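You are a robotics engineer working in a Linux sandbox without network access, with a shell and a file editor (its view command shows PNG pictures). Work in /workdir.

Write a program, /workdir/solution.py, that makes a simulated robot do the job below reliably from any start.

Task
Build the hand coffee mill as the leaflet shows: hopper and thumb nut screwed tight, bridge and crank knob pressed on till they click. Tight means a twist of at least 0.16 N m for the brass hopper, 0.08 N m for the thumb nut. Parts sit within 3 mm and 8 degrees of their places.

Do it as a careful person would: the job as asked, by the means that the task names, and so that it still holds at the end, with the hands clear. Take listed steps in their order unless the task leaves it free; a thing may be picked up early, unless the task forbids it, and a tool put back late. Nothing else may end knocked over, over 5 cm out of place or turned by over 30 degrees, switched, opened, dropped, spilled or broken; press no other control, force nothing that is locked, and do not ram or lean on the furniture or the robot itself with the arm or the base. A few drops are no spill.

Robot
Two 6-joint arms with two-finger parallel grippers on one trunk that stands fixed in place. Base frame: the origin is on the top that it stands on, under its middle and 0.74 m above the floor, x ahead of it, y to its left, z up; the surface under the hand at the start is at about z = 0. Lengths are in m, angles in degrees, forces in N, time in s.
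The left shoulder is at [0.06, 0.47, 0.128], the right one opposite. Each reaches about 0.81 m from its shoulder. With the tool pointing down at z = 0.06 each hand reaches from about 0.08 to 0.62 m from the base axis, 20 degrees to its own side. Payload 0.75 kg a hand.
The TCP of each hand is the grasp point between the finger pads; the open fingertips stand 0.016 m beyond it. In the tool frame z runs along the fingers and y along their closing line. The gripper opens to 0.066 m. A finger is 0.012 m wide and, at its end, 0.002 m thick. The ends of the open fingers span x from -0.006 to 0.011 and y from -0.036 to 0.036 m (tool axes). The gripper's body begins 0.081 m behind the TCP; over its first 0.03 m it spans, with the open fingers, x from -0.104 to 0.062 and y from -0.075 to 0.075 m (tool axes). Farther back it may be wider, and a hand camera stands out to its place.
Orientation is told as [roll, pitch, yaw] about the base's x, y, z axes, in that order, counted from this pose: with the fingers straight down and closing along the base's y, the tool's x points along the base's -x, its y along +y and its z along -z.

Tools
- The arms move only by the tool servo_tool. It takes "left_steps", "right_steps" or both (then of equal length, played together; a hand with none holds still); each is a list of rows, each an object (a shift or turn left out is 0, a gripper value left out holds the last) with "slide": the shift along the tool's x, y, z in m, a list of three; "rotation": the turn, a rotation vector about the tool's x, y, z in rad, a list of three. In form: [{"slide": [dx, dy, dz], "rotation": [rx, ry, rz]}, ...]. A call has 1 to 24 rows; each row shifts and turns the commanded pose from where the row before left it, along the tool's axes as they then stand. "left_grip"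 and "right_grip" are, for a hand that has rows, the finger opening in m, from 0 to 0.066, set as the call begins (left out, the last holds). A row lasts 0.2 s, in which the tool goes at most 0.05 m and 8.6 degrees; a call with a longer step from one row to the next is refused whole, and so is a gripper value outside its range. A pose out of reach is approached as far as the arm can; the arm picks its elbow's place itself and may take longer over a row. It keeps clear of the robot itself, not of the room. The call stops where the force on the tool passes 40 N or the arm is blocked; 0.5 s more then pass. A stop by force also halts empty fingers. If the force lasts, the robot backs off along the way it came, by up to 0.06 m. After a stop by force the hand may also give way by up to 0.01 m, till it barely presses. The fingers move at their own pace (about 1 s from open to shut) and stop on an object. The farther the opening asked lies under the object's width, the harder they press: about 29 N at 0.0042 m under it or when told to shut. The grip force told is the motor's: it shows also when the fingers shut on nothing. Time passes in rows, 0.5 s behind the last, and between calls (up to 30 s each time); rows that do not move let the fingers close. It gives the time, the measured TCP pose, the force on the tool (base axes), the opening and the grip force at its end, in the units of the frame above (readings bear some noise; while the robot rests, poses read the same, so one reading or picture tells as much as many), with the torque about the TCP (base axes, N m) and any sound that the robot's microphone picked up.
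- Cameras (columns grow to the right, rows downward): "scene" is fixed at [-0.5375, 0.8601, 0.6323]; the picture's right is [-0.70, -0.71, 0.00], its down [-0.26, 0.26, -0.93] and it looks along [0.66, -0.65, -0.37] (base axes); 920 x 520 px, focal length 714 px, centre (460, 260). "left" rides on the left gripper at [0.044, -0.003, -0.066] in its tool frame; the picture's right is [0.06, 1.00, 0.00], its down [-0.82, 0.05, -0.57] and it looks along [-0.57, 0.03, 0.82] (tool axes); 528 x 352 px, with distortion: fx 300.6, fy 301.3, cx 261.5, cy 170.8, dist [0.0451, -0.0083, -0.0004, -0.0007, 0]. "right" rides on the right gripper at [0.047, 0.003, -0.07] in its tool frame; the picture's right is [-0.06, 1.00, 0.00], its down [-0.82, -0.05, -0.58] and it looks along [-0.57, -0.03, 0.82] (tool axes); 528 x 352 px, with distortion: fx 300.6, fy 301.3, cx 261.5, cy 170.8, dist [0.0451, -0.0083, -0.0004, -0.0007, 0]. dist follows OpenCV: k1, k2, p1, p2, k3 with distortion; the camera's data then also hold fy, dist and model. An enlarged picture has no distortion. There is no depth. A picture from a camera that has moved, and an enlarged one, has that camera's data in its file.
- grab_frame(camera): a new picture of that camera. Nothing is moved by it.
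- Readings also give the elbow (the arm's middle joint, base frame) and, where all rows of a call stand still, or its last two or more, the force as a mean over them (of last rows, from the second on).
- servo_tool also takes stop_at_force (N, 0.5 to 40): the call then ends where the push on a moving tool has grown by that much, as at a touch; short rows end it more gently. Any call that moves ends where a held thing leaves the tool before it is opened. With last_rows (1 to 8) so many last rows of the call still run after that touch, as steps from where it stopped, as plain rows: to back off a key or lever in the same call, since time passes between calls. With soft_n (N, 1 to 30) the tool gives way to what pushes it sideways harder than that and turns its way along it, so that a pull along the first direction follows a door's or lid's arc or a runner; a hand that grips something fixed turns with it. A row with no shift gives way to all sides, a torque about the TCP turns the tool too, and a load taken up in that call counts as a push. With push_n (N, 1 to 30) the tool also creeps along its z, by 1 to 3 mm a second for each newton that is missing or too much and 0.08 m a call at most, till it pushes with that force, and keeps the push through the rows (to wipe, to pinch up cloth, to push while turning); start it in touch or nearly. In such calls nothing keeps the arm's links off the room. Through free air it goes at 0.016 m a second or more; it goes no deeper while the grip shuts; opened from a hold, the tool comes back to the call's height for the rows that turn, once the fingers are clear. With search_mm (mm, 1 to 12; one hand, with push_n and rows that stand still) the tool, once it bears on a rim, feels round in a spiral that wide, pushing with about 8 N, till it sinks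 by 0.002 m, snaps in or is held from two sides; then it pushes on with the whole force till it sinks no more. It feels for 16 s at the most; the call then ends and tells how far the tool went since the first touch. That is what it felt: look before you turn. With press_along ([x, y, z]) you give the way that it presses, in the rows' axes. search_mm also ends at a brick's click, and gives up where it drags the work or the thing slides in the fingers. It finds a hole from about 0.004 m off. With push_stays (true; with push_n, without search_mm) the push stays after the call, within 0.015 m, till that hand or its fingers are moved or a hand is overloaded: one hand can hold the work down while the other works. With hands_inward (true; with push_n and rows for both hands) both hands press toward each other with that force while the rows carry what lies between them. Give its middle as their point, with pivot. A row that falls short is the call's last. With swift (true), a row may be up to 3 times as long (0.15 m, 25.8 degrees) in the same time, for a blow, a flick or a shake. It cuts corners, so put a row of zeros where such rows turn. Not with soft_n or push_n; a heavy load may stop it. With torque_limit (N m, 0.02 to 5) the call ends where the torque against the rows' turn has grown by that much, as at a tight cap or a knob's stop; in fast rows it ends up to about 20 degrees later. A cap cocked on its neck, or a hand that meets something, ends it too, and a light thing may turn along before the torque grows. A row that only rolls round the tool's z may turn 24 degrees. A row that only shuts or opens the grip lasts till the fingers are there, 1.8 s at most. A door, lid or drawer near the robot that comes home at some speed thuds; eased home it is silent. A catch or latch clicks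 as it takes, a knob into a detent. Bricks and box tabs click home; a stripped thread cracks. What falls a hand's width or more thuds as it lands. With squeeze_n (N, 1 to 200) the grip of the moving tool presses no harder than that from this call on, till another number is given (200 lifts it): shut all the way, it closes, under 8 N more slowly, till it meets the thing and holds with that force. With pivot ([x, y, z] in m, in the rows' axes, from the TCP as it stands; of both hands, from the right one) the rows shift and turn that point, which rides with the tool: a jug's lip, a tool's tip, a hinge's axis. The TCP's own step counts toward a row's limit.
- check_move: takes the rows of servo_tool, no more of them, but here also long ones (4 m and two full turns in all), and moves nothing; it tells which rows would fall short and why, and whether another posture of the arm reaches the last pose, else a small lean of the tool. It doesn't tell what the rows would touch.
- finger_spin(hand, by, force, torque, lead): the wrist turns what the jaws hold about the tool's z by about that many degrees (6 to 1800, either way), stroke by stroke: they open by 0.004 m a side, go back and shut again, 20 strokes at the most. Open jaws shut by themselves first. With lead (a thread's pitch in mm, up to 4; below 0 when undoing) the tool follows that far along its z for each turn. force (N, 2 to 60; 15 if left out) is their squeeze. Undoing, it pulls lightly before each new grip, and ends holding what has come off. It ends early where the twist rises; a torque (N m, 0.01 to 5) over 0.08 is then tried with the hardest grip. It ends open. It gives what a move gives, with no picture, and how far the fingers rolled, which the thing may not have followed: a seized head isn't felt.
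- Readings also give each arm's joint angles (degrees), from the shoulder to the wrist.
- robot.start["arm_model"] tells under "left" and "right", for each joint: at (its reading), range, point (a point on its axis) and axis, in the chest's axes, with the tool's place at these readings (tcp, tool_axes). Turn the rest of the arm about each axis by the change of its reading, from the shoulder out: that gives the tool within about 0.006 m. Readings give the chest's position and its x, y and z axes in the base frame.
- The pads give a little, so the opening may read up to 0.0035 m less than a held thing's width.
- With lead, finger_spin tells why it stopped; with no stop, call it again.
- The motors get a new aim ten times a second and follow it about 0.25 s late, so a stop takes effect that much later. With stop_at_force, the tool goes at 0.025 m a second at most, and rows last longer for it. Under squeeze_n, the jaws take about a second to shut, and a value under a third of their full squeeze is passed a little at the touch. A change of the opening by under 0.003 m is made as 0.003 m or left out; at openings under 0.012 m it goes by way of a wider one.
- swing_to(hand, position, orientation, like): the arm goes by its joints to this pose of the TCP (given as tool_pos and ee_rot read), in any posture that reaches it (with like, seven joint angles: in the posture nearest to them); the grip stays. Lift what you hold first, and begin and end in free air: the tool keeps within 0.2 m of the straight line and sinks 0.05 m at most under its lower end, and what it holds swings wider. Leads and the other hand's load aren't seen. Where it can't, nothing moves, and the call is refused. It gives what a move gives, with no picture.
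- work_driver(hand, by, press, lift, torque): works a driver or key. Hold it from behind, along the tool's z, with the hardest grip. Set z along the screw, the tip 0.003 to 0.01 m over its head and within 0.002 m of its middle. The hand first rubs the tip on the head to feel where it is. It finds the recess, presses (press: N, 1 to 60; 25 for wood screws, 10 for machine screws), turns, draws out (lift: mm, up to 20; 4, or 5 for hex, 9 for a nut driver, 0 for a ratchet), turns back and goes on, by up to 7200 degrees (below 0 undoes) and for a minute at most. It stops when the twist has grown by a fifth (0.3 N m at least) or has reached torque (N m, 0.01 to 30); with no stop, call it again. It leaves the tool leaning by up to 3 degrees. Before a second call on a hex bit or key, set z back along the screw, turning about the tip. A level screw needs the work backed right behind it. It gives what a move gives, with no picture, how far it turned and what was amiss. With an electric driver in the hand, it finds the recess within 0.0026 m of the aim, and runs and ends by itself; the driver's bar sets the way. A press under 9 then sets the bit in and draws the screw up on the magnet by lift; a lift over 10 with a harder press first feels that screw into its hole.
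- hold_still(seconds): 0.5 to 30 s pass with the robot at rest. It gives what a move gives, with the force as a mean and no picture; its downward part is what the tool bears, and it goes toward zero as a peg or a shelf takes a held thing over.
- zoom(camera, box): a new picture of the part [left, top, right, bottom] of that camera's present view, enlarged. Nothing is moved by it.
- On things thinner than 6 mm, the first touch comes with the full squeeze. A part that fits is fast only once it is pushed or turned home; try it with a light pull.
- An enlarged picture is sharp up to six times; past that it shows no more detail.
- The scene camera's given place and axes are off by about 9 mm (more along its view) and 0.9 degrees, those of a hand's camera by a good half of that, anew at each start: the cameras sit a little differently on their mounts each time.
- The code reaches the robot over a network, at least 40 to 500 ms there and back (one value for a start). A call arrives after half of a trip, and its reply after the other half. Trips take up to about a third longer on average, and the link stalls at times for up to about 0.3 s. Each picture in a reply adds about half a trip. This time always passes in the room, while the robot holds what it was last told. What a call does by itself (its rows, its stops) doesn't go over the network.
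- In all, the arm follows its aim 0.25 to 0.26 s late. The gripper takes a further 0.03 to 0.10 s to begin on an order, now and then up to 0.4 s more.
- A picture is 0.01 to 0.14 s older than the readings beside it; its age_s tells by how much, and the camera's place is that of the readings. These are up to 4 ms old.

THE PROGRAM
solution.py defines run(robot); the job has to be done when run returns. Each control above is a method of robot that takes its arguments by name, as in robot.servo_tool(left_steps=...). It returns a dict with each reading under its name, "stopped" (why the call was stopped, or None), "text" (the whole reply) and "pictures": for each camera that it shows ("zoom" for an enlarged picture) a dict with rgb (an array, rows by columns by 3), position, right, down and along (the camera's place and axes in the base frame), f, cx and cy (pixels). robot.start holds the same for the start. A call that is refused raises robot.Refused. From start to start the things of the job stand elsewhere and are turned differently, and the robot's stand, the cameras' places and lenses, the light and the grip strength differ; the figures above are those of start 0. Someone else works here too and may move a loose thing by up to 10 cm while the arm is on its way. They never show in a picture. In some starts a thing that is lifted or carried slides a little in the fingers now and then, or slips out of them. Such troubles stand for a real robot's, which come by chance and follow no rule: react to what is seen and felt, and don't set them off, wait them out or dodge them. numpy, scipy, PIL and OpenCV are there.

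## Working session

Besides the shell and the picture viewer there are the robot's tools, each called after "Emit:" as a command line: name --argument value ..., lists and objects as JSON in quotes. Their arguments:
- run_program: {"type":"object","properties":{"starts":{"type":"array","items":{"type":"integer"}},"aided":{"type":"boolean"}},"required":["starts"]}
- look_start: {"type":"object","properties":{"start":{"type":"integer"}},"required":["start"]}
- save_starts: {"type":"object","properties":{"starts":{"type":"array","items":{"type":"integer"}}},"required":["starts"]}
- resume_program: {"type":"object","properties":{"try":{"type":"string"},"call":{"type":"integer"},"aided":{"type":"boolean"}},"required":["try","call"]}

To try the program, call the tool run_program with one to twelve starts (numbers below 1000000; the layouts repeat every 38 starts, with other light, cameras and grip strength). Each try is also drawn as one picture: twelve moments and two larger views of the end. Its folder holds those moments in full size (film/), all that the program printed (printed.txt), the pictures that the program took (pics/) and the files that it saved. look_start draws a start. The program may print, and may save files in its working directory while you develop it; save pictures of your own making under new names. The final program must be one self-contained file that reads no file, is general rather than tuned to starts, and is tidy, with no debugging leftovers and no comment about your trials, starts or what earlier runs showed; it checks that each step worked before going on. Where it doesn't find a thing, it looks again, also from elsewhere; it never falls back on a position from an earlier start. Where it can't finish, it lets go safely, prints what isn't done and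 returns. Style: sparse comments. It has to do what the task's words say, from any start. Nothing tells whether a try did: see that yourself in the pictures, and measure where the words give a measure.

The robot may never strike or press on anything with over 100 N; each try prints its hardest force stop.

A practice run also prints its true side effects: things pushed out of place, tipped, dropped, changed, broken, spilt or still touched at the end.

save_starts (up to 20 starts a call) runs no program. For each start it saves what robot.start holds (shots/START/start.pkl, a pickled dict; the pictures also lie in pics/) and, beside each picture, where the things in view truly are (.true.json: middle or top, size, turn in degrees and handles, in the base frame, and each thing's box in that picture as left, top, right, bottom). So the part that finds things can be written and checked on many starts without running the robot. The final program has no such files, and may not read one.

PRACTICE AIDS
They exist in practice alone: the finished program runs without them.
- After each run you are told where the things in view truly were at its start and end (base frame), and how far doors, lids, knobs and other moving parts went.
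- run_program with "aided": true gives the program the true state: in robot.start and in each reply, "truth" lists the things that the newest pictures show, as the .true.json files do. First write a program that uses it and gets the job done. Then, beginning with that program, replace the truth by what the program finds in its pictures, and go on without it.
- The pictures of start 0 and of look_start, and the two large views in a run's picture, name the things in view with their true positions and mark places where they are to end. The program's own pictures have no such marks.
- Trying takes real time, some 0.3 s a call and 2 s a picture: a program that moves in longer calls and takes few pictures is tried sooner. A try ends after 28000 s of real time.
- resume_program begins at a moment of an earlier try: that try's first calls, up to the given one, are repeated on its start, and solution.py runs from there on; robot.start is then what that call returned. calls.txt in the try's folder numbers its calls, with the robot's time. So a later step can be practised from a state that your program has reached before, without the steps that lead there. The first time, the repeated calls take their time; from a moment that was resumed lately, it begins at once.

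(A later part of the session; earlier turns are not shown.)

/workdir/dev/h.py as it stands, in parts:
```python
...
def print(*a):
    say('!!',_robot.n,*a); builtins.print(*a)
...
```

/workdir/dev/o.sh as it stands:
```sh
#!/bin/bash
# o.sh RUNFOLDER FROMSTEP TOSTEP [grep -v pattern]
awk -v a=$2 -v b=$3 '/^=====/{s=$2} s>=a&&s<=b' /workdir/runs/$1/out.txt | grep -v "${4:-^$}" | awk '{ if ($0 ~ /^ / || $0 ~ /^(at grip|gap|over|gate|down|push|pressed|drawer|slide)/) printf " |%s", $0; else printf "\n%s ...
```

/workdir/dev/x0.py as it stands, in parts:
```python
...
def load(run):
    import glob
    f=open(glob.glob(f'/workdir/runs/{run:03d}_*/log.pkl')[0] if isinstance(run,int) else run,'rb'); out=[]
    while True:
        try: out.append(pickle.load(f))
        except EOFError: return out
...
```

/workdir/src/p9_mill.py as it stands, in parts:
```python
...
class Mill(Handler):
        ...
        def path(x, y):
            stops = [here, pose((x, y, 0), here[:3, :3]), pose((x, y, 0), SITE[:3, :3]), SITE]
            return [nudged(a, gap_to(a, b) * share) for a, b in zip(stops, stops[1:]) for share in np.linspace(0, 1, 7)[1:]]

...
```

```bash
cd /workdir && W=1100 dev/o.sh 040_start14 3 6
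```

```text
===== 3 the drawer call 287 t 344 | see#291 drawer 0.73 
examined drawer 0.73 (drawer [241.4 270.6 28.0] 0.53)
grip drawer 4.5 (0.00 0.066 [50.4 -10.2 132.1 -1.0 57.3 49.5]) | see#293 drawer 0.69 189 [0.07 0.64 -0.25 -0.05 0.28 0.01] |at grip [-0.22 -0.35 0.06] |gap 55.0 | held#301 drawer 0.65 196 [1.01 -0.08 0.81 0.04 -0.18 -0.97] | see#304 mill 0.55 45 [13.4 -1.6 0 0.0 0.0 -0.1] | held#307 drawer 0.63 195 [-0.11 0.21 -0.16 0.21 0.18 -0.04] | see#310 mill 0.35 21 [9.1 -2.0 0.4 0 0 0.1] | held#311 drawer 0.61 195 [0.05 0.10 0.10 0.11 -0.05 -0.01] |drawer (100 2 -4 8) [-0.14 0.80 -1.26 0.11 -0.14 -0.05] |drawer (97 0 -4 8) [0.21 -0.51 0.49 0.01 -0.04 -0.05] |drawer (88.5 0 -4 8) [-0.3 -1.9 -2.3 -0.1 -0.1 0.1] |drawer (88.5 0 1.50 8) [-2.2 0.8 -1.9 0.5 0.2 0.1] |drawer (86.5 0 1.50 3) [-1.4 -1.8 -0.1 -0.2 -0.1 0] |drawer (80 0 1 0) [-2.2 0.1 -0.6 0 0.1 0.1] |drawer (68) [10.0 1.8 0.1 -0.3 -0.7 0.8] |drawer (46) [28.7 6.7 6.4 -1.1 -2.0 2.0] | see#328 mill 0.25 29 [-5.7 2.7 -0.1 0 0.0 -0.2] | see#330 case 0.78 441 | misfit 1
!! 330 Trouble: the mill was not where it had been. | see#333 mill 0.62 26 [-0.07 0.02 0.01 0.02 0.00 0.29] |drawer out 2 -1.23 | see#342 mill 0.67 420 [-0.70 0.47 0.42 0.14 0.25 0.68] | built#343 drawer 0.33 81 [3.3 1.0 0.6 0.0 -0.6 -0.1]
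TRUE case [197.0 2.0] y87 t0 z0..90
===== 4 the lower bearing call 344 t 418 | see#346 bearing 0.93 
examined bearing 0.93 (bearing [221.1 184.1 14.2] 0.204)
grip bearing 0.118 (0.00 0.034 [60.8 5.4 120.0 -1.1 53.6 0.3]) | see#348 bearing 0.92 119 [0.07 -0.36 0.93 -0.03 -0.04 0.00] |at grip [-0.17 -0.61 -0.46] |gap 20.0 | held#358 bearing 0.96 100 [1.13 -1.25 -0.15 -0.11 -0.10 -0.00] | see#360 mill 0.76 210 [-0.26 0.22 -0.27 -0.06 -0.23 -0.06] | held#361 bearing 0.94 100 [-0.00 -0.00 -0.02 -0.09 0.02 -0.00] |over 0.080 [0.3 -0.5 3.2 -0.1 -0.1 -0.2] |gate 0.080 0 -3.5 |down 0.075 1.47 |push 7 84.4 False |push 7 84.4 False |push 14 84.4 False |push 21 84.3 False |pressed bearing 0.26
TRUE case [197.0 2.0] y87 t0 z0..90 | bearing [0.00 0.00] y177 t0 z76..84
===== 5 the spindle call 381 t 462 | see#383 spindle 0.78 
examined spindle 0.78 (spindle [441.7 346.8 70.3] 0.152)
grip spindle 0.189 (0.00 0.020 [18.1 12.3 97.1 -1.1 69.7 2.6]) | see#385 spindle 0.74 155 [-0.7 0.1 1.9 0 0.0 0] |at grip [-0.02 -0.47 -0.22] |gap 6.9 | held#391 spindle 0.79 81 [0.42 0.38 -0.09 0.04 -0.38 0.00] | see#394 mill 0.76 281 [0.06 -0.14 -0.17 -0.09 -0.01 -0.05] | held#395 spindle 0.87 81 [0.08 0.06 0.34 -0.02 -0.10 -0.00] |over 0.084 [-0.2 0.4 4.6 0 -0.1 -0.1] |gate 0.084 0 -3.6 |down 0.078 2.44 |push 7 80.3 False |push 14 75.2 False |push 14 70.0 False |push 14 65.3 False |push 14 60.6 False |push 14 59.3 False |push 14 58.0 False |push 14 57.8 False |push 21 57.8 False | see#417 mill 0.75 468 [0.01 -0.04 0.11 0.02 0.11 0.06] | built#418 spindle 0.81 154 [-0.14 -0.20 -0.48 0.36 -0.09 -0.00]
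TRUE case [197.0 2.0] y87 t0 z0..90 | bearing [0.00 0.00] y177 t0 z76..84 | spindle [0.00 0.00] y-144 t0 z59..188
===== 6 the cone burr call 419 t 517 | see#421 cone burr 0.75 
examined cone burr 0.75 (cone burr [474.6 389.5 20.8] 0.097)
grip cone burr 0.224 (0.00 0.040 [11.3 19.9 96.8 -1.1 62.5 -4.3]) | see#423 cone burr 0.77 123 [0.5 0.1 1.7 0.0 -0.2 0] |at grip [-0.39 0.33 -0.29] |gap 26.5 | held#431 cone burr 0.74 98 [-0.14 0.38 0.40 0.03 0.12 -0.00] | see#434 mill 0.63 236 [-0.23 -0.25 -0.48 -0.09 -0.04 -0.06] | held#435 cone burr 0.80 98 [0.06 -0.02 -0.08 0.09 -0.04 -0.00] | built#436 spindle 0.81 132 [-0.34 -0.06 0.04 0.11 -0.12 -0.00] |over 0.189 [-0.2 0.7 2.5 0.1 0.1 -0.1] |gate 0.189 0 -1.83 |down 0.160 -0.81 |down 0.138 -0.018 |down 0.115 1.59 |down 0.093 2.42 |push 7 111.5 False |push 7 107.0 False |push 7 106.9 False |push 14 106.8 False |push 21 106.8 False |push 28 106.7 False |pressed cone burr 0.72
TRUE case [197.0 2.0] y87 t0 z0..90 | bearing [0.00 0.00] y177 t0 z76..84 | spindle [0.00 0.00] y-144 t0 z59..188 | burr [0.00 0.00] y108 t0 z86..106
```

```bash
cd /workdir && W=1300 dev/o.sh 040_start14 7 10 | head -60
```

```text
===== 7 the ring burr call 462 t 583 | see#464 ring burr 0.86 
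examined ring burr 0.86 (ring burr [492.8 232.6 22.3] 0.40)
grip ring burr 0.155 (0.00 0.058 [29.0 32.3 74.8 -1.1 72.0 -1.5]) | see#466 ring burr 0.83 178 [-0.35 0.47 1.13 -0.06 -0.21 0.01] |at grip [-0.72 0.24 0.86] |gap 44.7 | held#476 ring burr 0.80 169 [0.59 0.27 -0.20 0.19 -0.22 0.00] | see#479 mill 0.71 195 [0.31 0.32 -0.07 0.20 -0.12 -0.12] | held#480 ring burr 0.75 169 [-0.03 0.02 0.04 -0.01 -0.16 -0.00] |over 0.090 [0.9 -0.8 2.8 -0.2 -0.2 0.1] |gate 0.090 0 -6.1 |down 0.079 1.74 |push 7 109.3 False |push 7 107.0 False |push 7 107.0 False |push 14 106.9 False |push 21 106.9 False |push 28 106.9 False |pressed ring burr 0.93
TRUE case [197.0 2.0] y87 t0 z0..90 | spindle [0.00 0.00] y-144 t0 z59..188 | burr [0.00 1.00] y108 t0 z86..106 | burr [0.00 1.00] y64 t0 z80..106
===== 8 the hopper call 501 t 656 | see#503 hopper 0.65 | see#505 hopper 0.66 
examined hopper 0.66 (hopper [400.1 251.9 40.1] 0.43)
grip hopper 0.184 (0.00 0.066 [32.9 13.5 97.6 -1.1 68.0 2.4]) | see#507 hopper 0.49 222 [-0.40 -0.44 0.77 -0.06 -0.24 0.01] |at grip [-2.1 -2.2 -0.3] |gap 59.6 | held#517 hopper 0.52 217 [0.87 -0.21 0.44 -0.41 -0.58 -0.00] | see#519 mill 0.69 84 [-0.4 0.7 1.5 -0.3 0.1 0] | held#520 hopper 0.52 217 [0.05 0.23 -0.12 0.21 -0.05 -0.00] |over 0.090 [-0.3 -0.3 3.3 -0.2 0.1 -0.1] |gate 0.090 0 -3.6 |down 0.085 1.35
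stroke 0 False -159.8 0.116 58.7 [0.4 0.2 -2.9]
stroke 1 False -160.0 0.135 58.7 [1.0 -1.0 -2.8]
stroke 2 True 87.9 -0.37 59.4 [3.5 -0.4 0.1] | twist 86.2 0.248 59.4 | twist 84.1 0.217 59.1 | twist 82.2 0.193 58.9 | twist 80.3 0.37 58.7 | see#572 mill 0.71 355 [1.4 -0.3 -1.1 0.1 0 1.5] | built#573 hopper 0.64 168 [0.14 -0.14 0.28 -0.42 -0.33 0.00]
TRUE case [198.0 3.0] y88 t0 z0..90 | spindle [0.00 0.00] y-142 t0 z59..188 | burr [0.00 0.00] y110 t0 z86..106 | burr [0.00 0.00] y65 t0 z80..106 | hopper [0.00 0.00] y-114 t0 z80..142
===== 9 the bridge call 574 t 803 | see#577 bridge 0.85 
examined bridge 0.85 (bridge [154.7 -158.3 7.1] 0.039)
grip bridge 1.84 (0.00 0.066 [73.6 5.8 120.6 -1.2 52.5 0.8]) | see#579 bridge 0.86 264 [0.57 -0.34 0.27 -0.01 0.04 -0.00] |at grip [-0.30 -0.50 -0.44] |gap 58.9 | held#586 bridge 0.88 251 [-0.19 -1.23 0.05 -0.23 -0.16 0.01] | see#588 mill 0.73 32 [1.6 1.1 0.4 0.1 -0.1 0.4] | held#589 bridge 0.86 250 [0.02 0.00 0.03 -0.04 -0.02 -0.01] | built#590 spindle 0.00 [0.00 0.00 0.00 0.00 0.00 0.00] |over 0.189 [-0.2 0.4 2.2 -0.1 0.1 0] |gate 0.189 0 -7.4 |over 0.142 [0.7 0.5 1.6 0.3 -0.1 -0.1] |gate 0.142 0 -1.54 | see#601 mill 0.52 101 [-0.27 -0.32 0.23 -0.08 -0.02 0.07] | held#602 bridge 0.80 251 [0.2 0.2 0.8 0.9 -1.6 0.1] |over 0.142 [-0.1 -0.3 4.0 0.0 0 -0.2] |gate 0.142 1 -1.01 |over 0.142 [0.3 1.3 3.1 0 0.1 0] |gate 0.142 2 -0.50 |over 0.142 [-0.7 -2.6 5.0 -0.1 0 0.1] |gate 0.142 3 -4.4 |down 0.137 1.24 |push 7 151.8 False |push 7 151.6 False |push 14 150.4 True |push 14 150.4 True |push 21 150.5 True |pressed bridge 0.48
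TRUE case [198.0 3.0] y88 t0 z0..90 | spindle [0.00 0.00] y-143 t0 z59..188 | burr [0.00 0.00] y108 t0 z86..106 | burr [0.00 0.00] y65 t0 z80..106 | hopper [0.00 0.00] y-114 t0 z80..142 | bridge [0.00 0.00] y169 t0 z136..150
===== 10 the upper bearing call 622 t 898 | see#625 bearing 0.85 
examined bearing 0.85 (bearing [169.3 214.1 5.0] 0.35)
grip bearing 0.32 (0.00 0.034 [67.0 -1.6 131.2 -1.1 49.5 6.4]) | see#627 bearing 0.92 119 [-0.14 -0.21 0.90 -0.04 -0.09 0.00] |at grip [2.4 0.5 0.9] |gap 20.9 | held#637 bearing 0.93 105 [0.36 0.02 -0.25 0.12 -0.12 0.00] | see#639 mill 0.69 355 [-1.7 0.0 0 0.1 0.1 -0.4] | held#640 bearing 0.92 105 [-0.02 0.04 0.05 0.16 0.06 -0.00] | built#641 spindle 0.69 64 [-1.0 1.9 0.1 0.5 0.6 0.0] |over 0.189 [0.0 -0.7 3.5 -0.3 -0.1 -0.2] |gate 0.189 0 -6.4 |down 0.166 1.80 |down 0.149 16.5 |push 7 173.3 False |push 7 173.1 False |push 14 171.1 False |push 14 167.4 False |push 14 167.3 False |push 21 157.7 False |push 21 157.1 False |push 28 156.8 False |pressed bearing 2.79 | see#665 mill 0.75 533 [0.42 0.15 -0.24 0.11 0.00 -0.14] | built#666 bearing 0.91 98 [-0.7 0.1 3.4 -1.1 0.1 0.0]
!! 666 Trouble: the bearing is not in its seat. | see#669 bearing 0.94 
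examined bearing 0.94 (bearing [193.4 4.3 153.7] 1.18)
grip bearing 0.190 (0.00 0.034 [74.3 27.0 59.3 -1.1 92.8 -1.5]) | see#671 bearing 0.88 96 [-0.21 -0.33 -0.00 -0.21 0.05 0.00] |at grip [0.26 -0.75 -0.47] |gap 20.6
!! 677 Trouble: the left arm stopped in row 10 (left hand): the held thing left the tool.
!! 679 Trouble: the left arm stopped in row 13 (left hand): the force on the tool passed its limit at 49 N (the readings are from after the stop).
!! 680 Trouble: the left arm stopped in row 11 (left hand): the held thing left the tool. | see#683 bearing 0.050 
examined bearing 0.054 (bearing [300.0 289.7 16.6] 49.7)
try bearing 0.46 [281.6 303.2 17.6]
!! 686 Trouble: the left arm stopped in row 9 (left hand): the force on the tool passed its limit at 40 N (the readings are from after the stop).
TRUE case [296.0 294.0] y100 t1 z0..93 | bearing [-4.0 4.0] y-159 t10 z165..178 | spindle [-1.0 2.0] y-36 t8 z77..207 | burr [-1.00 1.00] y77 t1 z81..108 | hopper [0.00 1.00] y-103 t1 z81..145 | bridge [-1.0 2.0] y-180 t1 z137..153
!! 688 Not done from the upper bearing
```

View /workdir/runs/040_start14/film.png

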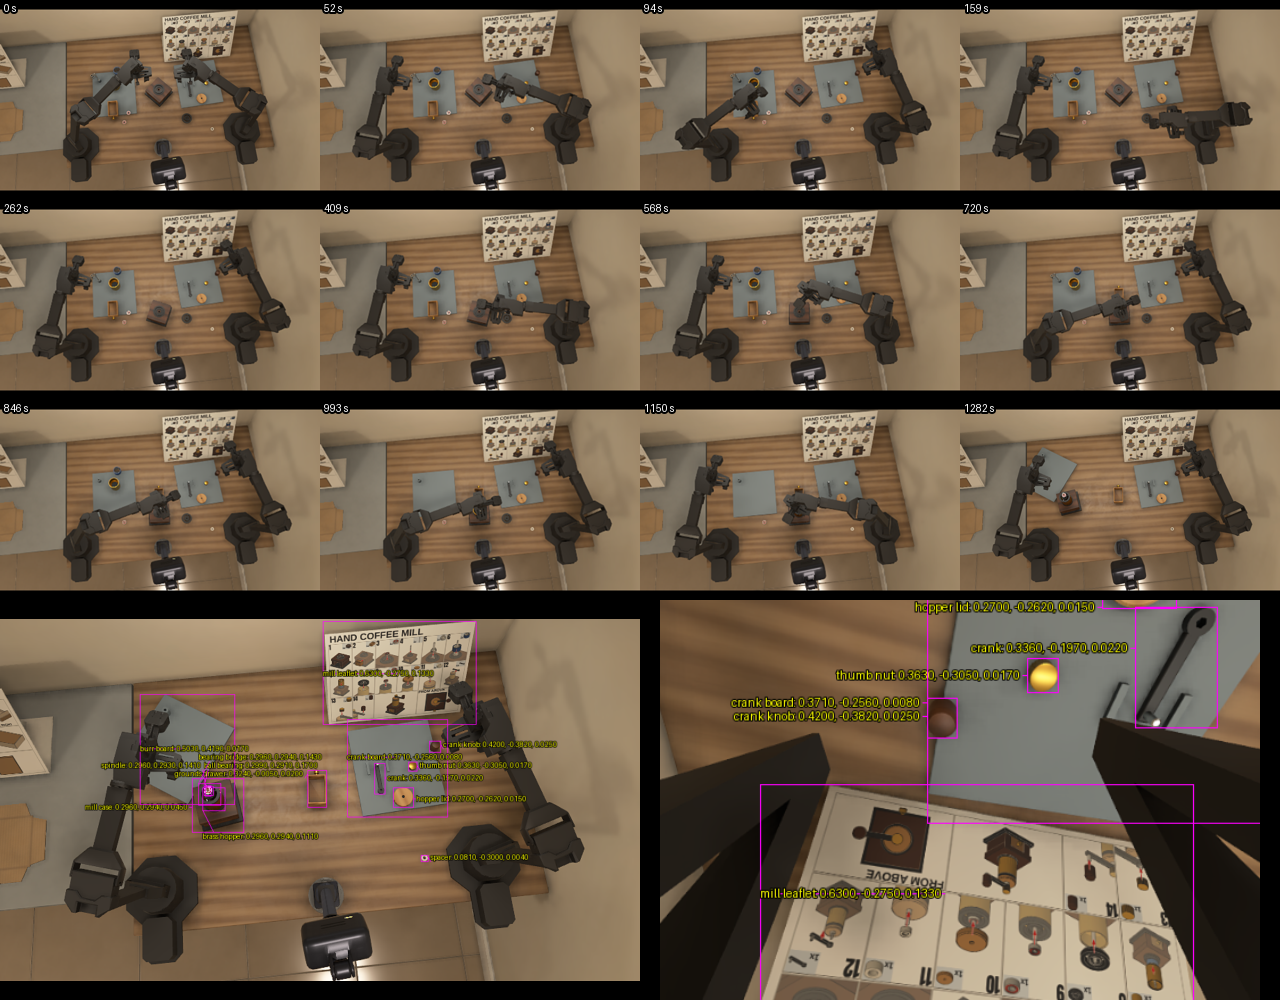

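```bash
cd /workdir && W=1500 dev/o.sh 040_start2 2 5 | head -70
```

```text
===== 2 placing the case call 110 t 127 | see#112 case 0.81 418 [-0.12 -0.00 0.19 -0.11 0.06 0.02] | misfit 47
grip case 6.1 (0.00 0.065 [57.5 36.4 56.7 1.4 87.3 -46.1]) | see#114 case 0.79 294 [-0.29 -0.91 0.02 0.02 -0.36 0.10] |at grip [0.22 -0.18 0.49] |gap 52.6 |slide [-144.9 27.1 0.0 0.0 0.0 0.2] |slide [1.5 2.9 0.0 0 0 -102.7] |slide [-3.2 2.2 0.0 0.0 0.0 -0.4] |slide [-3.2 2.2 0.0 0.0 0.0 -0.4] |slide [-3.2 2.2 0.0 0.0 0.0 -0.4] | see#126 case 0.79 385 [-7.6 -0.1 0.1 0.0 -0.3 -10.4] | misfit 0 | see#128 case 0.85 391 [0.49 0.24 -0.03 0.01 -0.34 -0.15] | misfit -9 | see#130 case 0.78 411 [0.20 -0.24 -0.03 0.16 -0.18 0.00] | misfit -10 | see#132 case 0.79 383 [0.21 -0.06 0.09 0.18 -0.02 -0.11] | misfit -4 | see#136 case 0.80 413 [-0.06 1.13 -0.02 0.02 0.21 -0.16] | misfit 5 | see#138 case 0.86 397 [0.40 0.47 0.04 -0.10 -0.15 -0.03] | misfit 3 | see#140 case 0.81 402 [0.52 -0.03 0.11 -0.10 -0.25 0.01] | misfit 2 | see#142 case 0.81 384 [-0.10 0.75 0.32 -0.06 -0.04 -0.02] | misfit 5 | face 0 [0.02 0.07] | face 90 [] | face 180 [] | face 270 [0.32] | see#146 case 0.78 386 [0.04 -0.05 -0.02 -0.02 -0.18 0.06] | misfit -1
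grip case 4.1 (0.00 0.065 [74.0 27.4 72.0 1.5 80.8 -35.9]) | see#148 case 0.80 298 [-0.31 -0.63 0.41 -0.13 -0.25 -0.10] |at grip [-0.08 0.14 0.90] |gap 52.2 |slide [2.9 2.6 0.0 0.0 0.0 0.1] |slide [2.9 2.6 0.0 0.0 0.0 -79.4]
!! 154 Trouble: the right arm stopped in row 16 (right hand): the held thing left the tool. | see#158 case 0.59 387 [-5.0 -9.7 -0.2 0.3 -0.1 -2.8] | misfit 601
grip case 3.9 (0.00 0.065 [74.3 25.1 75.8 1.5 79.4 -32.9]) | see#160 case 0.69 292 [-0.24 -0.84 0.29 -0.05 -0.13 -0.27] |at grip [-0.55 -0.33 -0.85] |gap 52.2 |slide [8.7 13.2 0.0 0.0 0.0 0.3] |slide [6.4 -0.9 0.0 0.0 0.0 -77.1]
!! 170 Trouble: the right arm stopped in row 17 (right hand): the held thing left the tool. | see#175 case 0.58 423 [2.1 -16.1 -0.3 -0.2 -0.1 2.9] | misfit 97
grip case 4.1 (0.00 0.065 [74.3 30.9 66.2 2.0 83.5 32.2]) | see#177 case 0.74 320 [1.8 -0.6 0.5 -0.1 0.1 -1.1] |at grip [0.14 -0.71 -0.62] |gap 52.4 |slide [4.2 14.9 0.0 0.0 0.0 1.0] |slide [7.0 3.9 0.0 0.0 0.0 -76.8] |slide [-7.4 -4.8 0.0 0.0 0.0 -1.0] |slide [-4.9 -3.2 0.0 0.0 0.0 -0.9] |slide [-4.6 -3.0 0.0 0.0 0.0 -0.8] | see#193 case 0.62 392 [-1.9 -3.9 -0.1 0.2 0 -3.3] | misfit 0 | see#195 case 0.68 395 [0.49 -0.10 0.11 -0.06 -0.14 1.00] | misfit 5 | see#197 case 0.63 409 [-0.4 -1.0 0 -0.4 0.1 -1.6] | misfit 18 | see#199 case 0.63 384 [0.4 0.2 0.5 -0.3 -0.2 -6.9] | misfit 303 | see#203 case 0.78 381 [0.7 -1.1 0.1 -0.1 -0.1 -7.5] | misfit 318 | see#205 case 0.82 395 [-0.15 0.20 -0.12 -0.03 -0.23 -0.13] | misfit 0 | see#207 case 0.77 404 [-0.1 -1.3 0.3 -0.4 0 -0.1] | misfit 12 | see#209 case 0.75 386 [0.33 0.61 0.18 0.11 -0.05 -0.04] | misfit 1 | face 0 [0.8 1.5] | face 90 [0.20] | face 180 [] | face 270 [0.10] | see#211 case 0.78 385 [0.50 -0.01 0.05 -0.08 -0.14 0.07] | misfit 1
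grip case 1.01 (0.00 0.065 [72.9 28.2 70.7 1.5 81.3 -0.2]) | see#213 case 0.79 300 [-0.30 0.30 0.38 -0.11 -0.06 0.04] |at grip [0.13 -0.61 0.34] |gap 52.6 |slide [-3.2 2.4 0.0 0.0 0.0 0] |slide [-3.2 2.4 0.0 0.0 0.0 17.4] |slide [-2.0 1.4 0.0 0.0 0.0 1.3] |slide [-2.0 1.4 0.0 0.0 0.0 1.3] |slide [-2.0 1.4 0.0 0.0 0.0 1.3] | see#225 case 0.78 377 [0.9 0 0.3 -0.1 -0.1 -12.3] | misfit 1 | see#227 case 0.84 390 [-0.15 0.19 -0.08 0.07 -0.22 -0.11] | misfit 1 | see#229 case 0.77 412 [0.18 -0.25 0.06 -0.14 -0.07 -0.05] | misfit 2 | see#231 case 0.75 382 [-0.23 0.12 0.40 0.06 0.00 -0.04] | misfit 1 | see#235 case 0.80 422 [-0.72 0.07 -0.15 0.02 0.00 -0.10] | misfit 3 | see#237 case 0.87 398 [-0.32 0.24 0.06 -0.10 -0.14 -0.11] | misfit 3 | see#239 case 0.83 391 [0.10 -0.28 -0.04 -0.21 -0.12 0.03] | misfit 1 | see#241 case 0.79 390 [-0.14 0.64 0.11 -0.04 -0.10 -0.12] | misfit 3 | face 0 [1.4 1.1] | face 90 [] | face 180 [] | face 270 [0.09] | see#245 case 0.78 393 [0.31 -0.37 0.25 -0.05 -0.09 0.09] | misfit 2
grip case 1.19 (0.00 0.065 [73.0 28.2 70.6 1.4 81.4 -3.8]) | see#247 case 0.82 294 [-0.84 -0.48 0.55 -0.13 -0.01 0.01] |at grip [0.46 0.97 0.57] |gap 52.7 |slide [-2.8 1.4 0.0 0.0 0.0 0.1] |slide [-2.8 1.4 0.0 0.0 0.0 13.8] |slide [-2.0 0.9 0.0 0.0 0.0 1.2] |slide [-2.0 0.9 0.0 0.0 0.0 1.2] |slide [-2.0 0.9 0.0 0.0 0.0 1.2] | see#261 case 0.79 380 [0.1 0 0.3 -0.1 0 -11.4] | misfit 1 | see#263 case 0.84 390 [0.03 0.11 -0.32 0.02 -0.24 -0.07] | misfit 1 | see#265 case 0.78 411 [0.26 -0.30 -0.04 -0.13 -0.06 -0.00] | misfit 1 | see#267 case 0.76 384 [0.55 0.61 0.00 0.11 -0.07 -0.05] | misfit 2 | see#271 case 0.81 422 [-0.36 -0.10 0.37 -0.02 0.08 -0.04] | misfit 1 | see#273 case 0.87 400 [-0.24 0.51 0.06 -0.10 -0.12 -0.08] | misfit 3 | see#275 case 0.83 393 [0.24 0.10 0.07 -0.17 -0.17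 -0.00] | misfit 1 | see#277 case 0.79 391 [-0.08 0.60 0.35 -0.03 -0.07 -0.15] | misfit 4 | face 0 [1.4 1.1] | face 90 [] | face 180 [] | face 270 [0.13] | see#281 case 0.79 390 [0.30 -0.13 0.10 -0.05 -0.07 0.07] | misfit 1
grip case 1.17 (0.00 0.065 [73.0 28.3 70.5 1.4 81.4 10.1]) | see#283 case 0.81 299 [-0.63 -0.00 0.51 -0.07 0.02 0.03] |at grip [0.71 -0.74 -0.09] |gap 52.2 |slide [-1.9 -0.2 0.0 0.0 0.0 0] |slide [-1.9 -0.2 0.0 0.0 0.0 12.7] |slide [-1.12 -0.28 0.00 0.00 0.00 0.64] |slide [-1.12 -0.28 0.00 0.00 0.00 0.64] |slide [-1.12 -0.28 0.00 0.00 0.00 0.64] | see#297 case 0.77 377 [0.1 -0.9 0.1 -0.1 0.0 -5.7] | misfit 1 | see#299 case 0.85 388 [0.06 0.05 0.03 0.07 -0.24 -0.11] | misfit 0 | see#301 case 0.78 411 [0.09 0.20 -0.08 -0.01 -0.03 0.00] | misfit 0 | see#303 case 0.76 380 [-0.01 0.02 0.30 -0.02 0.02 -0.00] | misfit 1 | see#307 case 0.81 419 [-0.49 0.29 0.17 -0.00 0.22 -0.13] | misfit 2 | see#309 case 0.87 399 [0.05 0.26 0.20 -0.12 -0.10 -0.03] | misfit 2 | see#311 case 0.82 400 [0.45 -0.21 -0.14 -0.18 -0.20 -0.00] | misfit 2 | see#313 case 0.77 384 [-0.12 -0.01 0.11 -0.15 -0.03 0.04] | misfit 1 | face 0 [1.30 1.14] | face 90 [] | face 180 [] | face 270 [0.05]
TRUE case [196.0 0.0] y84 t0 z0..90
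===== 3 the drawer call 314 t 375 | see#317 drawer 0.75 
examined drawer 0.75 (drawer [289.6 380.7 27.2] 0.203)
grip drawer 6.7 (0.00 0.066 [23.5 -14.6 136.0 2.1 59.0 59.4]) | see#319 drawer 0.69 216 [-0.8 0.1 -1.5 -0.4 0.2 -0.4] |at grip [0.83 -0.06 0.53] |gap 55.0 | held#326 drawer 0.62 212 [0.15 0.03 0.27 -0.05 -0.17 -0.01] | see#330 mill 0.58 95 [2.3 0.5 0.3 0 0.0 0.0] | held#333 drawer 0.60 213 [0.09 0.52 0.28 0.83 0.08 -0.00] | see#336 mill 0.83 31 [-1.6 0.6 0.4 0.0 -0.1 -0.2] | held#337 drawer 0.62 215 [-0.01 -0.42 -0.24 -0.64 -0.14 0.25] |drawer (100 2 -4 8) [0.5 1.1 -2.1 0.2 0.0 0.1] |drawer (97 0 -4 8) [0.4 -1.4 -0.3 -0.2 -0.1 0.1] |drawer (88.5 0 -4 8) [2.2 0.3 -0.4 -0.2 0.0 0.0] |drawer (88.5 0 1.50 8) [1.2 -1.4 -0.7 -0.5 -0.1 -0.1] |drawer (86.5 0 1.50 3) [0.25 -0.93 0.10 -0.32 -0.12 0.23] |drawer (80 0 1 0) [2.2 -0.8 0 -0.2 -0.2 0.0] |drawer (68) [1.8 -0.3 -0.6 -0.1 0 0.2] |drawer (46) [0.68 0.72 -0.08 -0.04 0.07 0.22] | see#354 mill 0.93 31 [-0.42 -0.10 0.16 0.02 0.05 0.00] |drawer out 2 -3.5 | see#363 mill 0.75 431 [-0.58 -0.62 -0.39 -0.08 0.10 0.19] | built#364 drawer 0.52 54 [-2.2 -1.1 -0.2 -0.2 0.1 0.4]
TRUE case [195.0 0.0] y84 t0 z0..90 | drawer [17.0 -2.0] y84 t0 z14..54
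===== 4 the lower bearing call 365 t 444 | see#367 bearing 0.86 
examined bearing 0.86 (bearing [109.7 157.1 4.3] 179.8)
grip bearing 0.42 (0.00 0.034 [80.2 4.3 123.2 2.0 52.9 4.9]) | see#369 bearing 0.92 120 [0.11 -0.31 0.24 -0.06 -0.02 0.00] |at grip [0.61 0.19 0.02] |gap 20.5 | held#379 bearing 0.93 100 [-0.4 1.5 -0.1 0.3 -0.1 0] | see#381 mill 0.83 230 [-0.02 0.21 0.17 0.14 -0.08 0.02] | held#382 bearing 0.95 100 [-0.03 0.03 0.04 -0.05 0.08 0.00] |over 0.080 [0.0 -0.1 3.8 -0.3 0.1 -0.3] |gate 0.080 0 -3.5 |down 0.075 1.43 |push 7 83.8 False |push 7 83.8 False |push 14 83.7 False |push 21 83.7 False |pressed bearing -0.31
TRUE case [195.0 0.0] y84 t0 z0..90 | bearing [1.00 -1.00] y155 t0 z76..84
===== 5 the spindle call 399 t 482 | see#401 spindle 0.86 
examined spindle 0.86 (spindle [447.6 345.1 71.5] 0.48)
grip spindle 0.34 (0.00 0.020 [17.1 13.2 95.5 2.0 71.8 1.9]) | see#403 spindle 0.83 156 [-0.78 0.46 0.10 0.04 -0.06 0.00] |at grip [0.11 0.61 0.80] |gap 6.8 | held#411 spindle 0.85 84 [-0.57 0.08 -0.07 -0.15 -0.22 -0.00] | see#413 mill 0.80 348 [0.43 -0.19 -0.31 -0.09 -0.05 -0.12] | held#414 spindle 0.79 86 [0.13 -0.03 -0.34 -0.02 -0.13 0.00] |over 0.084 [0.3 0.0 3.3 0.0 0.0 0.1] |gate 0.084 0 -4.4 |down 0.078 1.61 |push 7 78.1 False |push 7 77.1 False |push 14 74.4 False |push 14 74.3 False |push 21 71.7 False |push 21 71.6 False |push 28 59.7 False |push 28 56.8 False |push 28 56.3 False | see#434 mill 0.79 487 [-0.42 -0.14 -0.32 0.04 0.15 0.03] | built#435 spindle 0.82 159 [-0.2 0.6 3.3 2.0 0.0 0]
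!! 435 Trouble: the spindle is not in its seat. | see#438 spindle 0.68 
examined spindle 0.68 (spindle [197.5 -5.5 114.3] 2.09)
grip spindle 2.31 (0.00 0.020 [73.4 27.0 63.0 1.5 88.5 -1.4]) | see#440 spindle 0.65 123 [-1.2 -0.2 2.7 -0.1 0.7 0] |at grip [-0.53 0.52 -0.52] |gap 6.6 | held#449 spindle 0.60 120 [-1.0 1.9 1.6 -2.1 -0.5 0.0] | see#451 mill 0.64 354 [0.74 0.31 0.20 -0.03 -0.22 -0.01] | held#452 spindle 0.61 120 [0.23 -0.59 -0.78 -0.76 -0.26 0.00] |over 0.084 [-0.8 -0.6 3.6 -0.1 0.0 -0.2] |gate 0.084 0 -7.4 |down 0.078 -2.74 |push 7 67.8 False |push 7 67.3 False |push 14 66.5 False |push 21 58.6 False |push 21 58.4 False | see#470 mill 0.72 484 [-0.53 -0.20 -0.37 0.03 0.14 0.01] | built#471 spindle 0.240 162 [3.3 -0.5 4.6 -0.8 0 0.0]
!! 471 Trouble: the spindle is not in its seat. | see#474 spindle 0.54 | see#476 spindle 0.52 | see#478 spindle 0.50 | see#481 spindle 0.54 
examined spindle 0.54 (spindle [202.2 13.9 123.6] 23.6)
grip spindle 1.00 (0.00 0.020 [78.9 10.0 93.8 -14.5 58.6 -2.3]) | see#484 spindle 0.27 137 [-4.3 9.2 -4.0 0.3 0.9 -0.2] | see#486 spindle 0.50 | see#488 spindle 0.55 | see#490 spindle 0.50 | see#493 spindle 0.53 
examined spindle 0.55 (spindle [183.3 -5.6 123.6] 24.0)
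grip spindle 1.39 (0.00 0.020 [80.4 11.3 92.0 -12.5 57.1 20.9]) | see#496 spindle 0.25 127 [-6.8 -6.0 1.0 0.2 1.2 -0.3] | see#498 spindle 0.52 | see#500 spindle 0.54 | see#502 spindle 0.42 | see#505 spindle 0.61 
examined spindle 0.61 (spindle [162.1 -25.0 121.7] 20.7)
grip spindle 11.8 (8.0 0.020 [82.9 27.2 65.3 -10.8 85.1 100.8]) | see#508 spindle 0.35 135 [9.4 -5.9 5.3 -0.3 0.0 -0.1] | see#511 spindle 0.56 | see#513 spindle 0.43 | see#515 spindle 0.34 | see#518 spindle 0.77 
examined spindle 0.77 (spindle [134.4 -9.3 80.5] 48.8)
grip spindle inf False
grip spindle inf False
grip spindle inf False
!! 519 Trouble: the spindle cannot be gripped where it lies. | see#521 spindle 0.41 | see#523 spindle 0.64 | see#526 spindle 0.53 | see#529 spindle 0.67 
examined spindle 0.67 (spindle [151.0 7.5 18.7] 89.6)
grip spindle inf False
grip spindle inf False
grip spindle inf False
!! 530 Trouble: the spindle cannot be gripped where it lies.
TRUE case [195.0 0.0] y84 t0 z0..90
!! 531 Not done from the spindle
```

```bash
cd /workdir && ls dev; grep -n "def slide" -A45 dev/t6.py dev/e.py dev/f.py 2>/dev/null | head -120
```

```text
__pycache__
a1.py
a10.py
a11.py
a12.py
a13.py
a14.py
a15.py
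a16.py
a17.py
a18.py
a19.py
a2.py
a20.py
a21.py
a22.py
a23.py
a24.py
a25.py
a26.py
a27.py
a28.py
a29.py
a3.py
a30.py
a31.py
a32.py
a33.py
a34.py
a35.py
a36.py
a37.py
a38.py
a39.py
a4.py
a40.py
a41.py
a42.py
a43.py
a44.py
a45.py
a5.py
a6.py
a7.py
a8.py
a9.py
build.py
cal7.pkl
case.pkl
e.py
f.py
h.py
hexshape.py
mont.py
notes.py
o.sh
pr.sh
s1.py
s2.py
shapes0.py
sv.py
t1.py
t2.py
t3.py
t4.py
t5.py
t6.py
vz.py
x0.py
dev/e.py:2:def slide(b,arm,goal):
dev/e.py-3-    case=b.case
dev/e.py-4-    def usable(held): return 0 if arm.room(arm.solve(goal@inv(held)))>0.1 else np.inf
dev/e.py-5-    over,on,opening,G=b.plan_grips(arm,case,usable)
dev/e.py-6-    b.go(arm,over,opening)
dev/e.py-7-    arm.settle(shifted(case.T@G,EZ*0.02),0.8*MM); arm.move(case.T@G,0.04); arm.settle(case.T@G,0.6*MM); fz(arm,'on')
dev/e.py-8-    held=inv(arm.tool())@case.T
dev/e.py-9-    arm.grip(0); fz(arm,'shut')
dev/e.py-10-    g=gap_to(arm.tool()@held,goal)
dev/e.py-11-    arm.move(goal@inv(held),0.06,force=EZ*5+2*unit(g[:3]*(1,1,0))); fz(arm,'drag'); tell(b,'mill case')
dev/e.py-12-    arm.play([arm.q],learn=False); fz(arm,'relax')
dev/e.py-13-    case.T=arm.tool()@held; case.T=pose(case.T[:3,3]*(1,1,0),EZ*heading(case.T[:3,0]))
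dev/e.py-14-    arm.grip(OPEN); arm.move(shifted(arm.tool(),EZ*0.04),0.05); tell(b,'mill case')
dev/e.py-15-    b.calibration.new_stand(case.T)
dev/e.py-16-def begin(robot):
dev/e.py-17-    b=Bench(robot); from_truth(b,robot)
dev/e.py-18-    for arm in b.arms: b.learn_fingers(arm)
dev/e.py-19-    b.park(b.right)
dev/e.py-20-    for arm in b.arms:
dev/e.py-21-        for k,(turn,lean,d) in enumerate([(0,10,.26),(55,10,.25),(-50,5,.24),(90,25,.25),(0,35,.27)]):
dev/e.py-22-            b.sight_case(arm,turn*DEG*arm.sign,lean*DEG,d,k==0)
dev/e.py-23-        b.park(arm)
dev/e.py-24-    for _ in range(3):
dev/e.py-25-        slide(b,b.right,pose(SITE,EZ*90*DEG))
dev/e.py-26-        for arm in b.arms[::-1]:
dev/e.py-27-            for k,(turn,lean,d) in enumerate([(0,5,.2),(60,0,.2),(-60,0,.2),(0,0,.26)]):
dev/e.py-28-                b.sight_case(arm,turn*DEG*arm.sign,lean*DEG,d,k==0)
dev/e.py-29-            print(arm.errors[:6]/DEG,arm.errors[6:9]/MM,arm.errors[9:]/DEG,b.calibration.stands)
dev/e.py-30-            b.park(arm)
dev/e.py-31-        if norm(b.case.T[:3,3]-SITE)<0.02: break
dev/e.py-32-    checkpoint(b,'site'); return b
dev/e.py-33-def drawer(b):
dev/e.py-34-    arm=b.left; th=[t for t in b.loose if t.kind is DRAWER][0]
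dev/e.py-35-    def seat(out,up=0,aside=0,yaw=0): return b.case.T@pose((aside,0.038-out,0.014+up),EZ*yaw*DEG)@pose((0,-0.045,0))
dev/e.py-36-    b.take(arm,th,lambda held:b.plan_put(arm,held,seat(0.1),EZ*0.02,[0])[0]+(0 if held[0,1]<0 else 20))
dev/e.py-37-    b.go(arm,arm.solve(seat(0.11,0.012)@inv(arm.held.T)))
dev/e.py-38-    b.see_case(arm); b.see_held(arm)
dev/e.py-39-    print(arm.settle(seat(0.107,0.002,-0.004,8)@inv(arm.held.T),0.5*MM)); b.see_case(arm); b.see_held(arm)
dev/e.py-40-    rel=lambda:gap_to(np.eye(4),inv(seat(0)@pose((0,0.045,0)))@arm.tool()@arm.held.T@pose((0,0.045,0)))/U
dev/e.py-41-    for a in ((0.097,0.001,-0.004,8),(0.0885,0.0,-0.004,8),(0.0885,0.0,0.0015,8),(0.0865,0.0,0.0015,3),(0.08,0.0,0.001,0),(0.065,0,0,0),(0.043,0,0,0)):
dev/e.py-42-        arm.move(seat(*a)@inv(arm.held.T),0.03,learn=False); print(a,rel()); fz(arm); tell(b,'grounds drawer','mill case')
dev/e.py-43-    arm.look(b.case.middle,0.2)
dev/e.py-44-    assert rel()[1]>-60
dev/e.py-45-    arm.grip(OPEN); arm.held=None; arm.move(shifted(arm.tool(),EZ*0.05)); tell(b,'grounds drawer','mill case')
dev/e.py-46-    P=lambda out,z:seat(out)@pose((0,-0.064-0.011,z+0.016),hand_turn(90*DEG))
dev/e.py-47-    arm.move(P(0.065,0.06),grip=0.0); arm.move(P(0.065,0.01))
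```

```bash
cd /workdir && W=700 dev/o.sh 040_start14 2 2 "misfit\|see#\|face" | head -30; sed -n 1,12p runs/040_start2/calls.txt | cut -c1-300; sed -n 116,124p runs/040_start2/calls.txt | cut -c1-400
```

```text
===== 2 placing the case call 114 t 137
grip case 1.75 (0.00 0.065 [60.3 40.1 50.5 -1.2 88.4 4.2]) |at grip [0.44 -0.15 0.63] |gap 52.1 |slide [-134.2 7.2 0.0 0.0 0.0 -0.1] |slide [1.3 0 0.0 0.0 0.0 47.6] |slide [-3.5 -0.7 0.0 0.0 0.0 1.0] |slide [-3.5 -0.7 0.0 0.0 0.0 1.0] |slide [-3.5 -0.7 0.0 0.0 0.0 1.0]
grip case 0.93 (0.00 0.065 [73.8 28.4 70.7 -1.1 80.1 3.1]) |at grip [-0.25 0.10 -0.81] |gap 52.6 |slide [-2.5 -2.4 0.0 0.0 0.0 0.3] |slide [-2.5 -2.4 0.0 0.0 0.0 10.2] |slide [-2.6 -1.8 0.0 0.0 0.0 -0.1] |slide [-2.6 -1.8 0.0 0.0 0.0 -0.1] |slide [-2.6 -1.8 0.0 0.0 0.0 -0.1]
grip case 1.00 (0.000 0.065 [74.0 28.2 71.0 -1.1 79.9 -8.9]) |at grip [-0.19 -1.12 0.25] |gap 52.2 |slide [-0.4 -2.1 0.0 0.0 0.0 0.3] |slide [-0.4 -2.1 0.0 0.0 0.0 7.8] |slide [0.4 -2.0 0.0 0.0 0.0 0.8] |slide [0.4 -2.0 0.0 0.0 0.0 0.8] |slide [0.4 -2.0 0.0 0.0 0.0 0.8]
grip case 1.05 (0.00 0.065 [74.0 28.2 70.9 -1.1 79.9 -5.3]) |at grip [-0.50 0.73 -0.81] |gap 52.1 |slide [0.8 -1.9 0.0 0.0 0.0 0.7] |slide [0.8 -1.9 0.0 0.0 0.0 19.7] |slide [1.21 -1.24 0.00 0.00 0.00 0.63] |slide [1.21 -1.24 0.00 0.00 0.00 0.63] |slide [1.21 -1.24 0.00 0.00 0.00 0.63]
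grip case 1.01 (0.00 0.065 [74.1 28.1 71.1 -1.1 79.9 4.6]) |at grip [-1.2 0 -2.2] |gap 52.2 |slide [1.4 -3.8 0.0 0.0 0.0 0.2] |slide [1.4 -3.8 0.0 0.0 0.0 9.2] |slide [0.14 -1.29 0.00 0.00 0.00 0.90] |slide [0.14 -1.29 0.00 0.00 0.00 0.90] |slide [0.14 -1.29 0.00 0.00 0.00 0.90]
!! 285 Trouble: the case will not go to its place.
TRUE case [199.0 1.0] y85 t0 z0..90
1 1.4 s servo_tool
2 1.6 s zoom
3 3.2 s servo_tool
4 3.3 s zoom
5 4.9 s servo_tool
6 5.0 s zoom
7 6.6 s servo_tool
8 6.7 s zoom
9 9.7 s servo_tool
10 13.2 s servo_tool
11 13.4 s zoom
12 16.0 s servo_tool
116 215.3 s servo_tool
117 216.8 s servo_tool
118 218.2 s servo_tool
119 219.9 s servo_tool
120 224.2 s servo_tool
121 229.1 s servo_tool
122 230.5 s servo_tool
123 232.0 s servo_tool
124 234.4 s servo_tool
```

```bash
cd /workdir && cat dev/x0.py | head -60; cat > dev/calls.py <<'E'
import sys,pickle,numpy as np
sys.path.insert(0,'/workdir/dev')
from x0 import load
L=load(f'/workdir/runs/{sys.argv[1]}/log.pkl')
a,b=int(sys.argv[2]),int(sys.argv[3])
for n,name,kw,d in L:
    if a<=n<=b and name not in('note','zoom','grab_frame'):
        s='left' if 'left_steps' in kw or kw.get('hand')=='left' else 'right'
        o={k:v for k,v in kw.items() if 'steps' not in k}
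        print(n,s[0],len(kw.get(s+'_steps',[])),o,'p',np.round(np.array(d[s+'_tool_pos'])*1000,1),'r',d[s+'_ee_rot'],'F',d[s+'_ft_force'],'T',d[s+'_torque'],'gap',d[s+'_finger_gap'],d[s+'_gripper_force'],d['stopped'] or '',[l for l in d['text'].split('\n') if 'heard' in l] or '')
E
python3 dev/calls.py 040_start2 116 124; python3 dev/calls.py 040_start2 149 156;  python3 dev/calls.py 040_start2 216 222
```

```text
import numpy as np, cv2, time, os, pickle
from scipy.spatial.transform import Rotation as Rot
R0=np.diag([-1.,1.,-1.])
def rot_of(rpy): return Rot.from_euler('xyz',rpy,degrees=True).as_matrix()@R0
def rpy_of(R): return Rot.from_matrix(R@R0).as_euler('xyz',degrees=True)
def save(n,p): cv2.imwrite(n+'.png',p['rgb'][:,:,::-1])
CAM={'left':np.array([0.044,-0.003,-0.066]),'right':np.array([0.047,0.003,-0.07])}
def unit(v): v=np.array(v,float); return v/np.linalg.norm(v)
def view_pose(hand,P,dist,yaw,pitch):
    R=rot_of([0,pitch,yaw])
    al=R@unit([-0.57,0.03 if hand=='left' else -0.03,0.82])
    c=np.array(P)-al*dist
    return c-R@CAM[hand],R
def proj(p,P):
    d=np.array(P)-p['position']; z=d@p['along']
    return np.array([p['cx']+p['f']*(d@p['right'])/z,p['cy']+p['f']*(d@p['down'])/z]),z
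def truth(r):
    t=r['truth']
    return t['things'] if isinstance(t,dict) else t
class Log:
    def __init__(s,robot):
        s.r=robot; s.start=robot.start; s.Refused=robot.Refused; s.f=open('log.pkl','wb'); s.n=0
        s.put('start',{},robot.start)
    def put(s,name,kw,r):
        d={k:v for k,v in r.items() if k not in('pictures','scene','left','right')}
        d['pictures']={}
        for c,p in r.get('pictures',{}).items():
            q={k:v for k,v in p.items() if k!='rgb'}
            q['jpg']=cv2.imencode('.jpg',p['rgb'][:,:,::-1],[1,96,cv2.IMWRITE_JPEG_SAMPLING_FACTOR,cv2.IMWRITE_JPEG_SAMPLING_FACTOR_444])[1].tobytes()
            d['pictures'][c]=q
        pickle.dump((s.n,name,kw,d),s.f); s.f.flush()
    def note(s,**kw): s.put('note',kw,{})
    def __getattr__(s,name):
        fn=getattr(s.r,name)
        def call(**kw):
            s.n+=1
            r=fn(**kw); s.put(name,kw,r); return r
        return call
def load(run):
    import glob
    f=open(glob.glob(f'/workdir/runs/{run:03d}_*/log.pkl')[0] if isinstance(run,int) else run,'rb'); out=[]
    while True:
        try: out.append(pickle.load(f))
        except EOFError: return out
def rgb(p): return cv2.imdecode(np.frombuffer(p['jpg'],np.uint8),1)[:,:,::-1]
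class Kin:
    def __init__(s,start,hand):
        m=start['arm_model'][hand]; k=[0,1,3,4,5,6]
        s.q0=np.radians(np.array(m['at'])[k]); s.pt=np.array(m['point'])[k]+[0,0,0.128]; s.ax=np.array([unit(m['axis'][i]) for i in k])
        s.p=np.array(m['tcp'])+[0,0,0.128]; R=np.array(m['tool_axes']).T; u,_,v=np.linalg.svd(R); s.R=u@v
    def fk(s,q,jac=False):
        R=np.eye(3); t=np.zeros(3); A=[];P=[]
        for a,p,d in zip(s.ax,s.pt,q-s.q0):
            A.append(R@a); P.append(R@p+t)
            Rj=Rot.from_rotvec(a*d).as_matrix(); t=t+R@(p-Rj@p); R=R@Rj
        p=R@s.p+t
        if jac:
            A=np.array(A); return p,R@s.R,np.vstack([np.cross(A,p-np.array(P)).T,A.T])
        return p,R@s.R
    def ik(s,p,R,q):
116 r 4 {} p [338.1 -25.2  97.5] r [0.6, -1.0, 103.7] F [6.7, 10.2, 2.4] T [-0.14, 0.0, 0.01] gap 0.066 0.1  
117 r 4 {} p [337.1 -26.4  97.3] r [0.8, -0.7, 103.1] F [2.5, 3.8, 0.5] T [-0.09, 0.08, -0.01] gap 0.066 0.1  
118 r 4 {} p [336.8 -26.4  97.6] r [0.8, -0.7, 103.7] F [0.1, -2.2, -1.4] T [-0.08, 0.13, 0.07] gap 0.066 0.1  
119 r 1 {'right_grip': 0.0} p [337.6 -26.   99. ] r [0.8, -0.8, 103.4] F [-6.2, -9.1, -0.2] T [0.24, -0.03, 0.03] gap 0.0526 29.2  
120 r 18 {} p [194.   -2.   97.6] r [2.4, -0.8, 102.5] F [3.7, -3.2, -5.4] T [0.13, -0.37, -0.06] gap 0.0518 26.3  
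121 r 21 {} p [200.5  -4.1 100. ] r [0.0, 1.3, 0.2] F [0.4, -3.7, 0.2] T [0.28, -0.12, 0.27] gap 0.0517 25.9  
122 r 4 {} p [200.5  -4.1 100. ] r [0.0, 1.3, 0.1] F [3.3, 10.9, 1.3] T [-0.4, -0.01, 0.02] gap 0.0517 25.6  
123 r 1 {'right_grip': 0.066} p [200.3  -4.1 100. ] r [0.0, 1.4, 0.1] F [0.2, -1.8, -0.7] T [0.09, -0.06, -0.01] gap 0.0657 0.0  
124 r 9 {} p [199.3  -5.4 140.9] r [0.1, 1.6, 0.3] F [-1.1, -0.5, -1.5] T [0.15, 0.04, -0.06] gap 0.0657 0.1  
149 r 4 {} p [189.2  -1.3 117.6] r [0.9, -0.5, 109.6] F [-0.3, -3.9, -2.3] T [0.1, -0.12, 0.05] gap 0.0657 0.0  
150 r 4 {} p [188.3  -1.9 117.2] r [1.0, -0.3, 109.7] F [-0.6, -3.1, -1.9] T [0.1, -0.09, 0.03] gap 0.0657 0.1  
151 r 7 {} p [188.8  -2.3  96.9] r [1.2, -0.3, 109.5] F [1.5, 4.1, 0.3] T [0.12, 0.06, -0.02] gap 0.0657 0.1  
152 r 4 {} p [188.1  -1.7  97.4] r [1.2, -0.6, 109.5] F [3.2, 11.5, 0.9] T [-0.14, -0.02, 0.02] gap 0.0657 0.1  
153 r 1 {'right_grip': 0.0} p [189.5  -1.5  97.1] r [0.9, -0.6, 109.5] F [2.2, 6.2, 0.0] T [-0.16, 0.11, 0.07] gap 0.0522 29.1  
154 r 18 {} p [215.9   3.2 104.6] r [2.1, -1.0, 28.2] F [-0.9, -1.2, -0.4] T [0.03, -0.05, -0.03] gap 0.0 20.8 stopped in row 16 (right hand): the held thing left the tool; the commanded pose is now the measured one 
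155 r 1 {'right_grip': 0.012} p [215.6   3.3 104.6] r [2.2, -0.9, 28.2] F [-0.8, -1.3, -1.1] T [0.08, -0.07, -0.04] gap 0.012 0.1  
156 r 8 {} p [215.6   4.5 127. ] r [2.1, -0.8, 28.5] F [0.1, -0.3, -0.7] T [-0.1, 0.09, 0.04] gap 0.012 0.1  
216 r 4 {} p [199.4   0.4 118.2] r [1.4, -0.1, 72.7] F [2.2, 6.4, -0.3] T [0.03, -0.06, 0.0] gap 0.0659 0.1  
217 r 8 {} p [199.   -0.9  98. ] r [1.4, 0.4, 72.7] F [0.2, 1.1, 0.4] T [-0.07, 0.08, 0.0] gap 0.0659 0.1  
218 r 4 {} p [ 1.993e+02 -1.000e-01  9.790e+01] r [1.4, 0.1, 72.7] F [-0.2, -0.2, -0.7] T [0.17, 0.04, 0.01] gap 0.0659 0.0  
219 r 1 {'right_grip': 0.0} p [198.9  -0.6  97.9] r [1.4, 0.3, 72.7] F [0.8, -1.5, -0.4] T [0.09, 0.26, 0.03] gap 0.0526 29.0  
220 r 8 {} p [197.5  -0.   98.4] r [1.9, -0.4, 88.8] F [2.1, 3.9, -3.7] T [-0.24, -0.07, -0.48] gap 0.0518 26.5  
221 r 4 {} p [197.5  -0.   98.4] r [1.9, -0.5, 88.8] F [1.5, 5.5, 0.4] T [-0.19, 0.15, -0.01] gap 0.0518 26.4  
222 r 1 {'right_grip': 0.066} p [197.3  -0.   98.4] r [1.9, -0.5, 88.8] F [-0.4, -0.5, -1.2] T [0.06, -0.12, -0.03] gap 0.0658 0.1  
```

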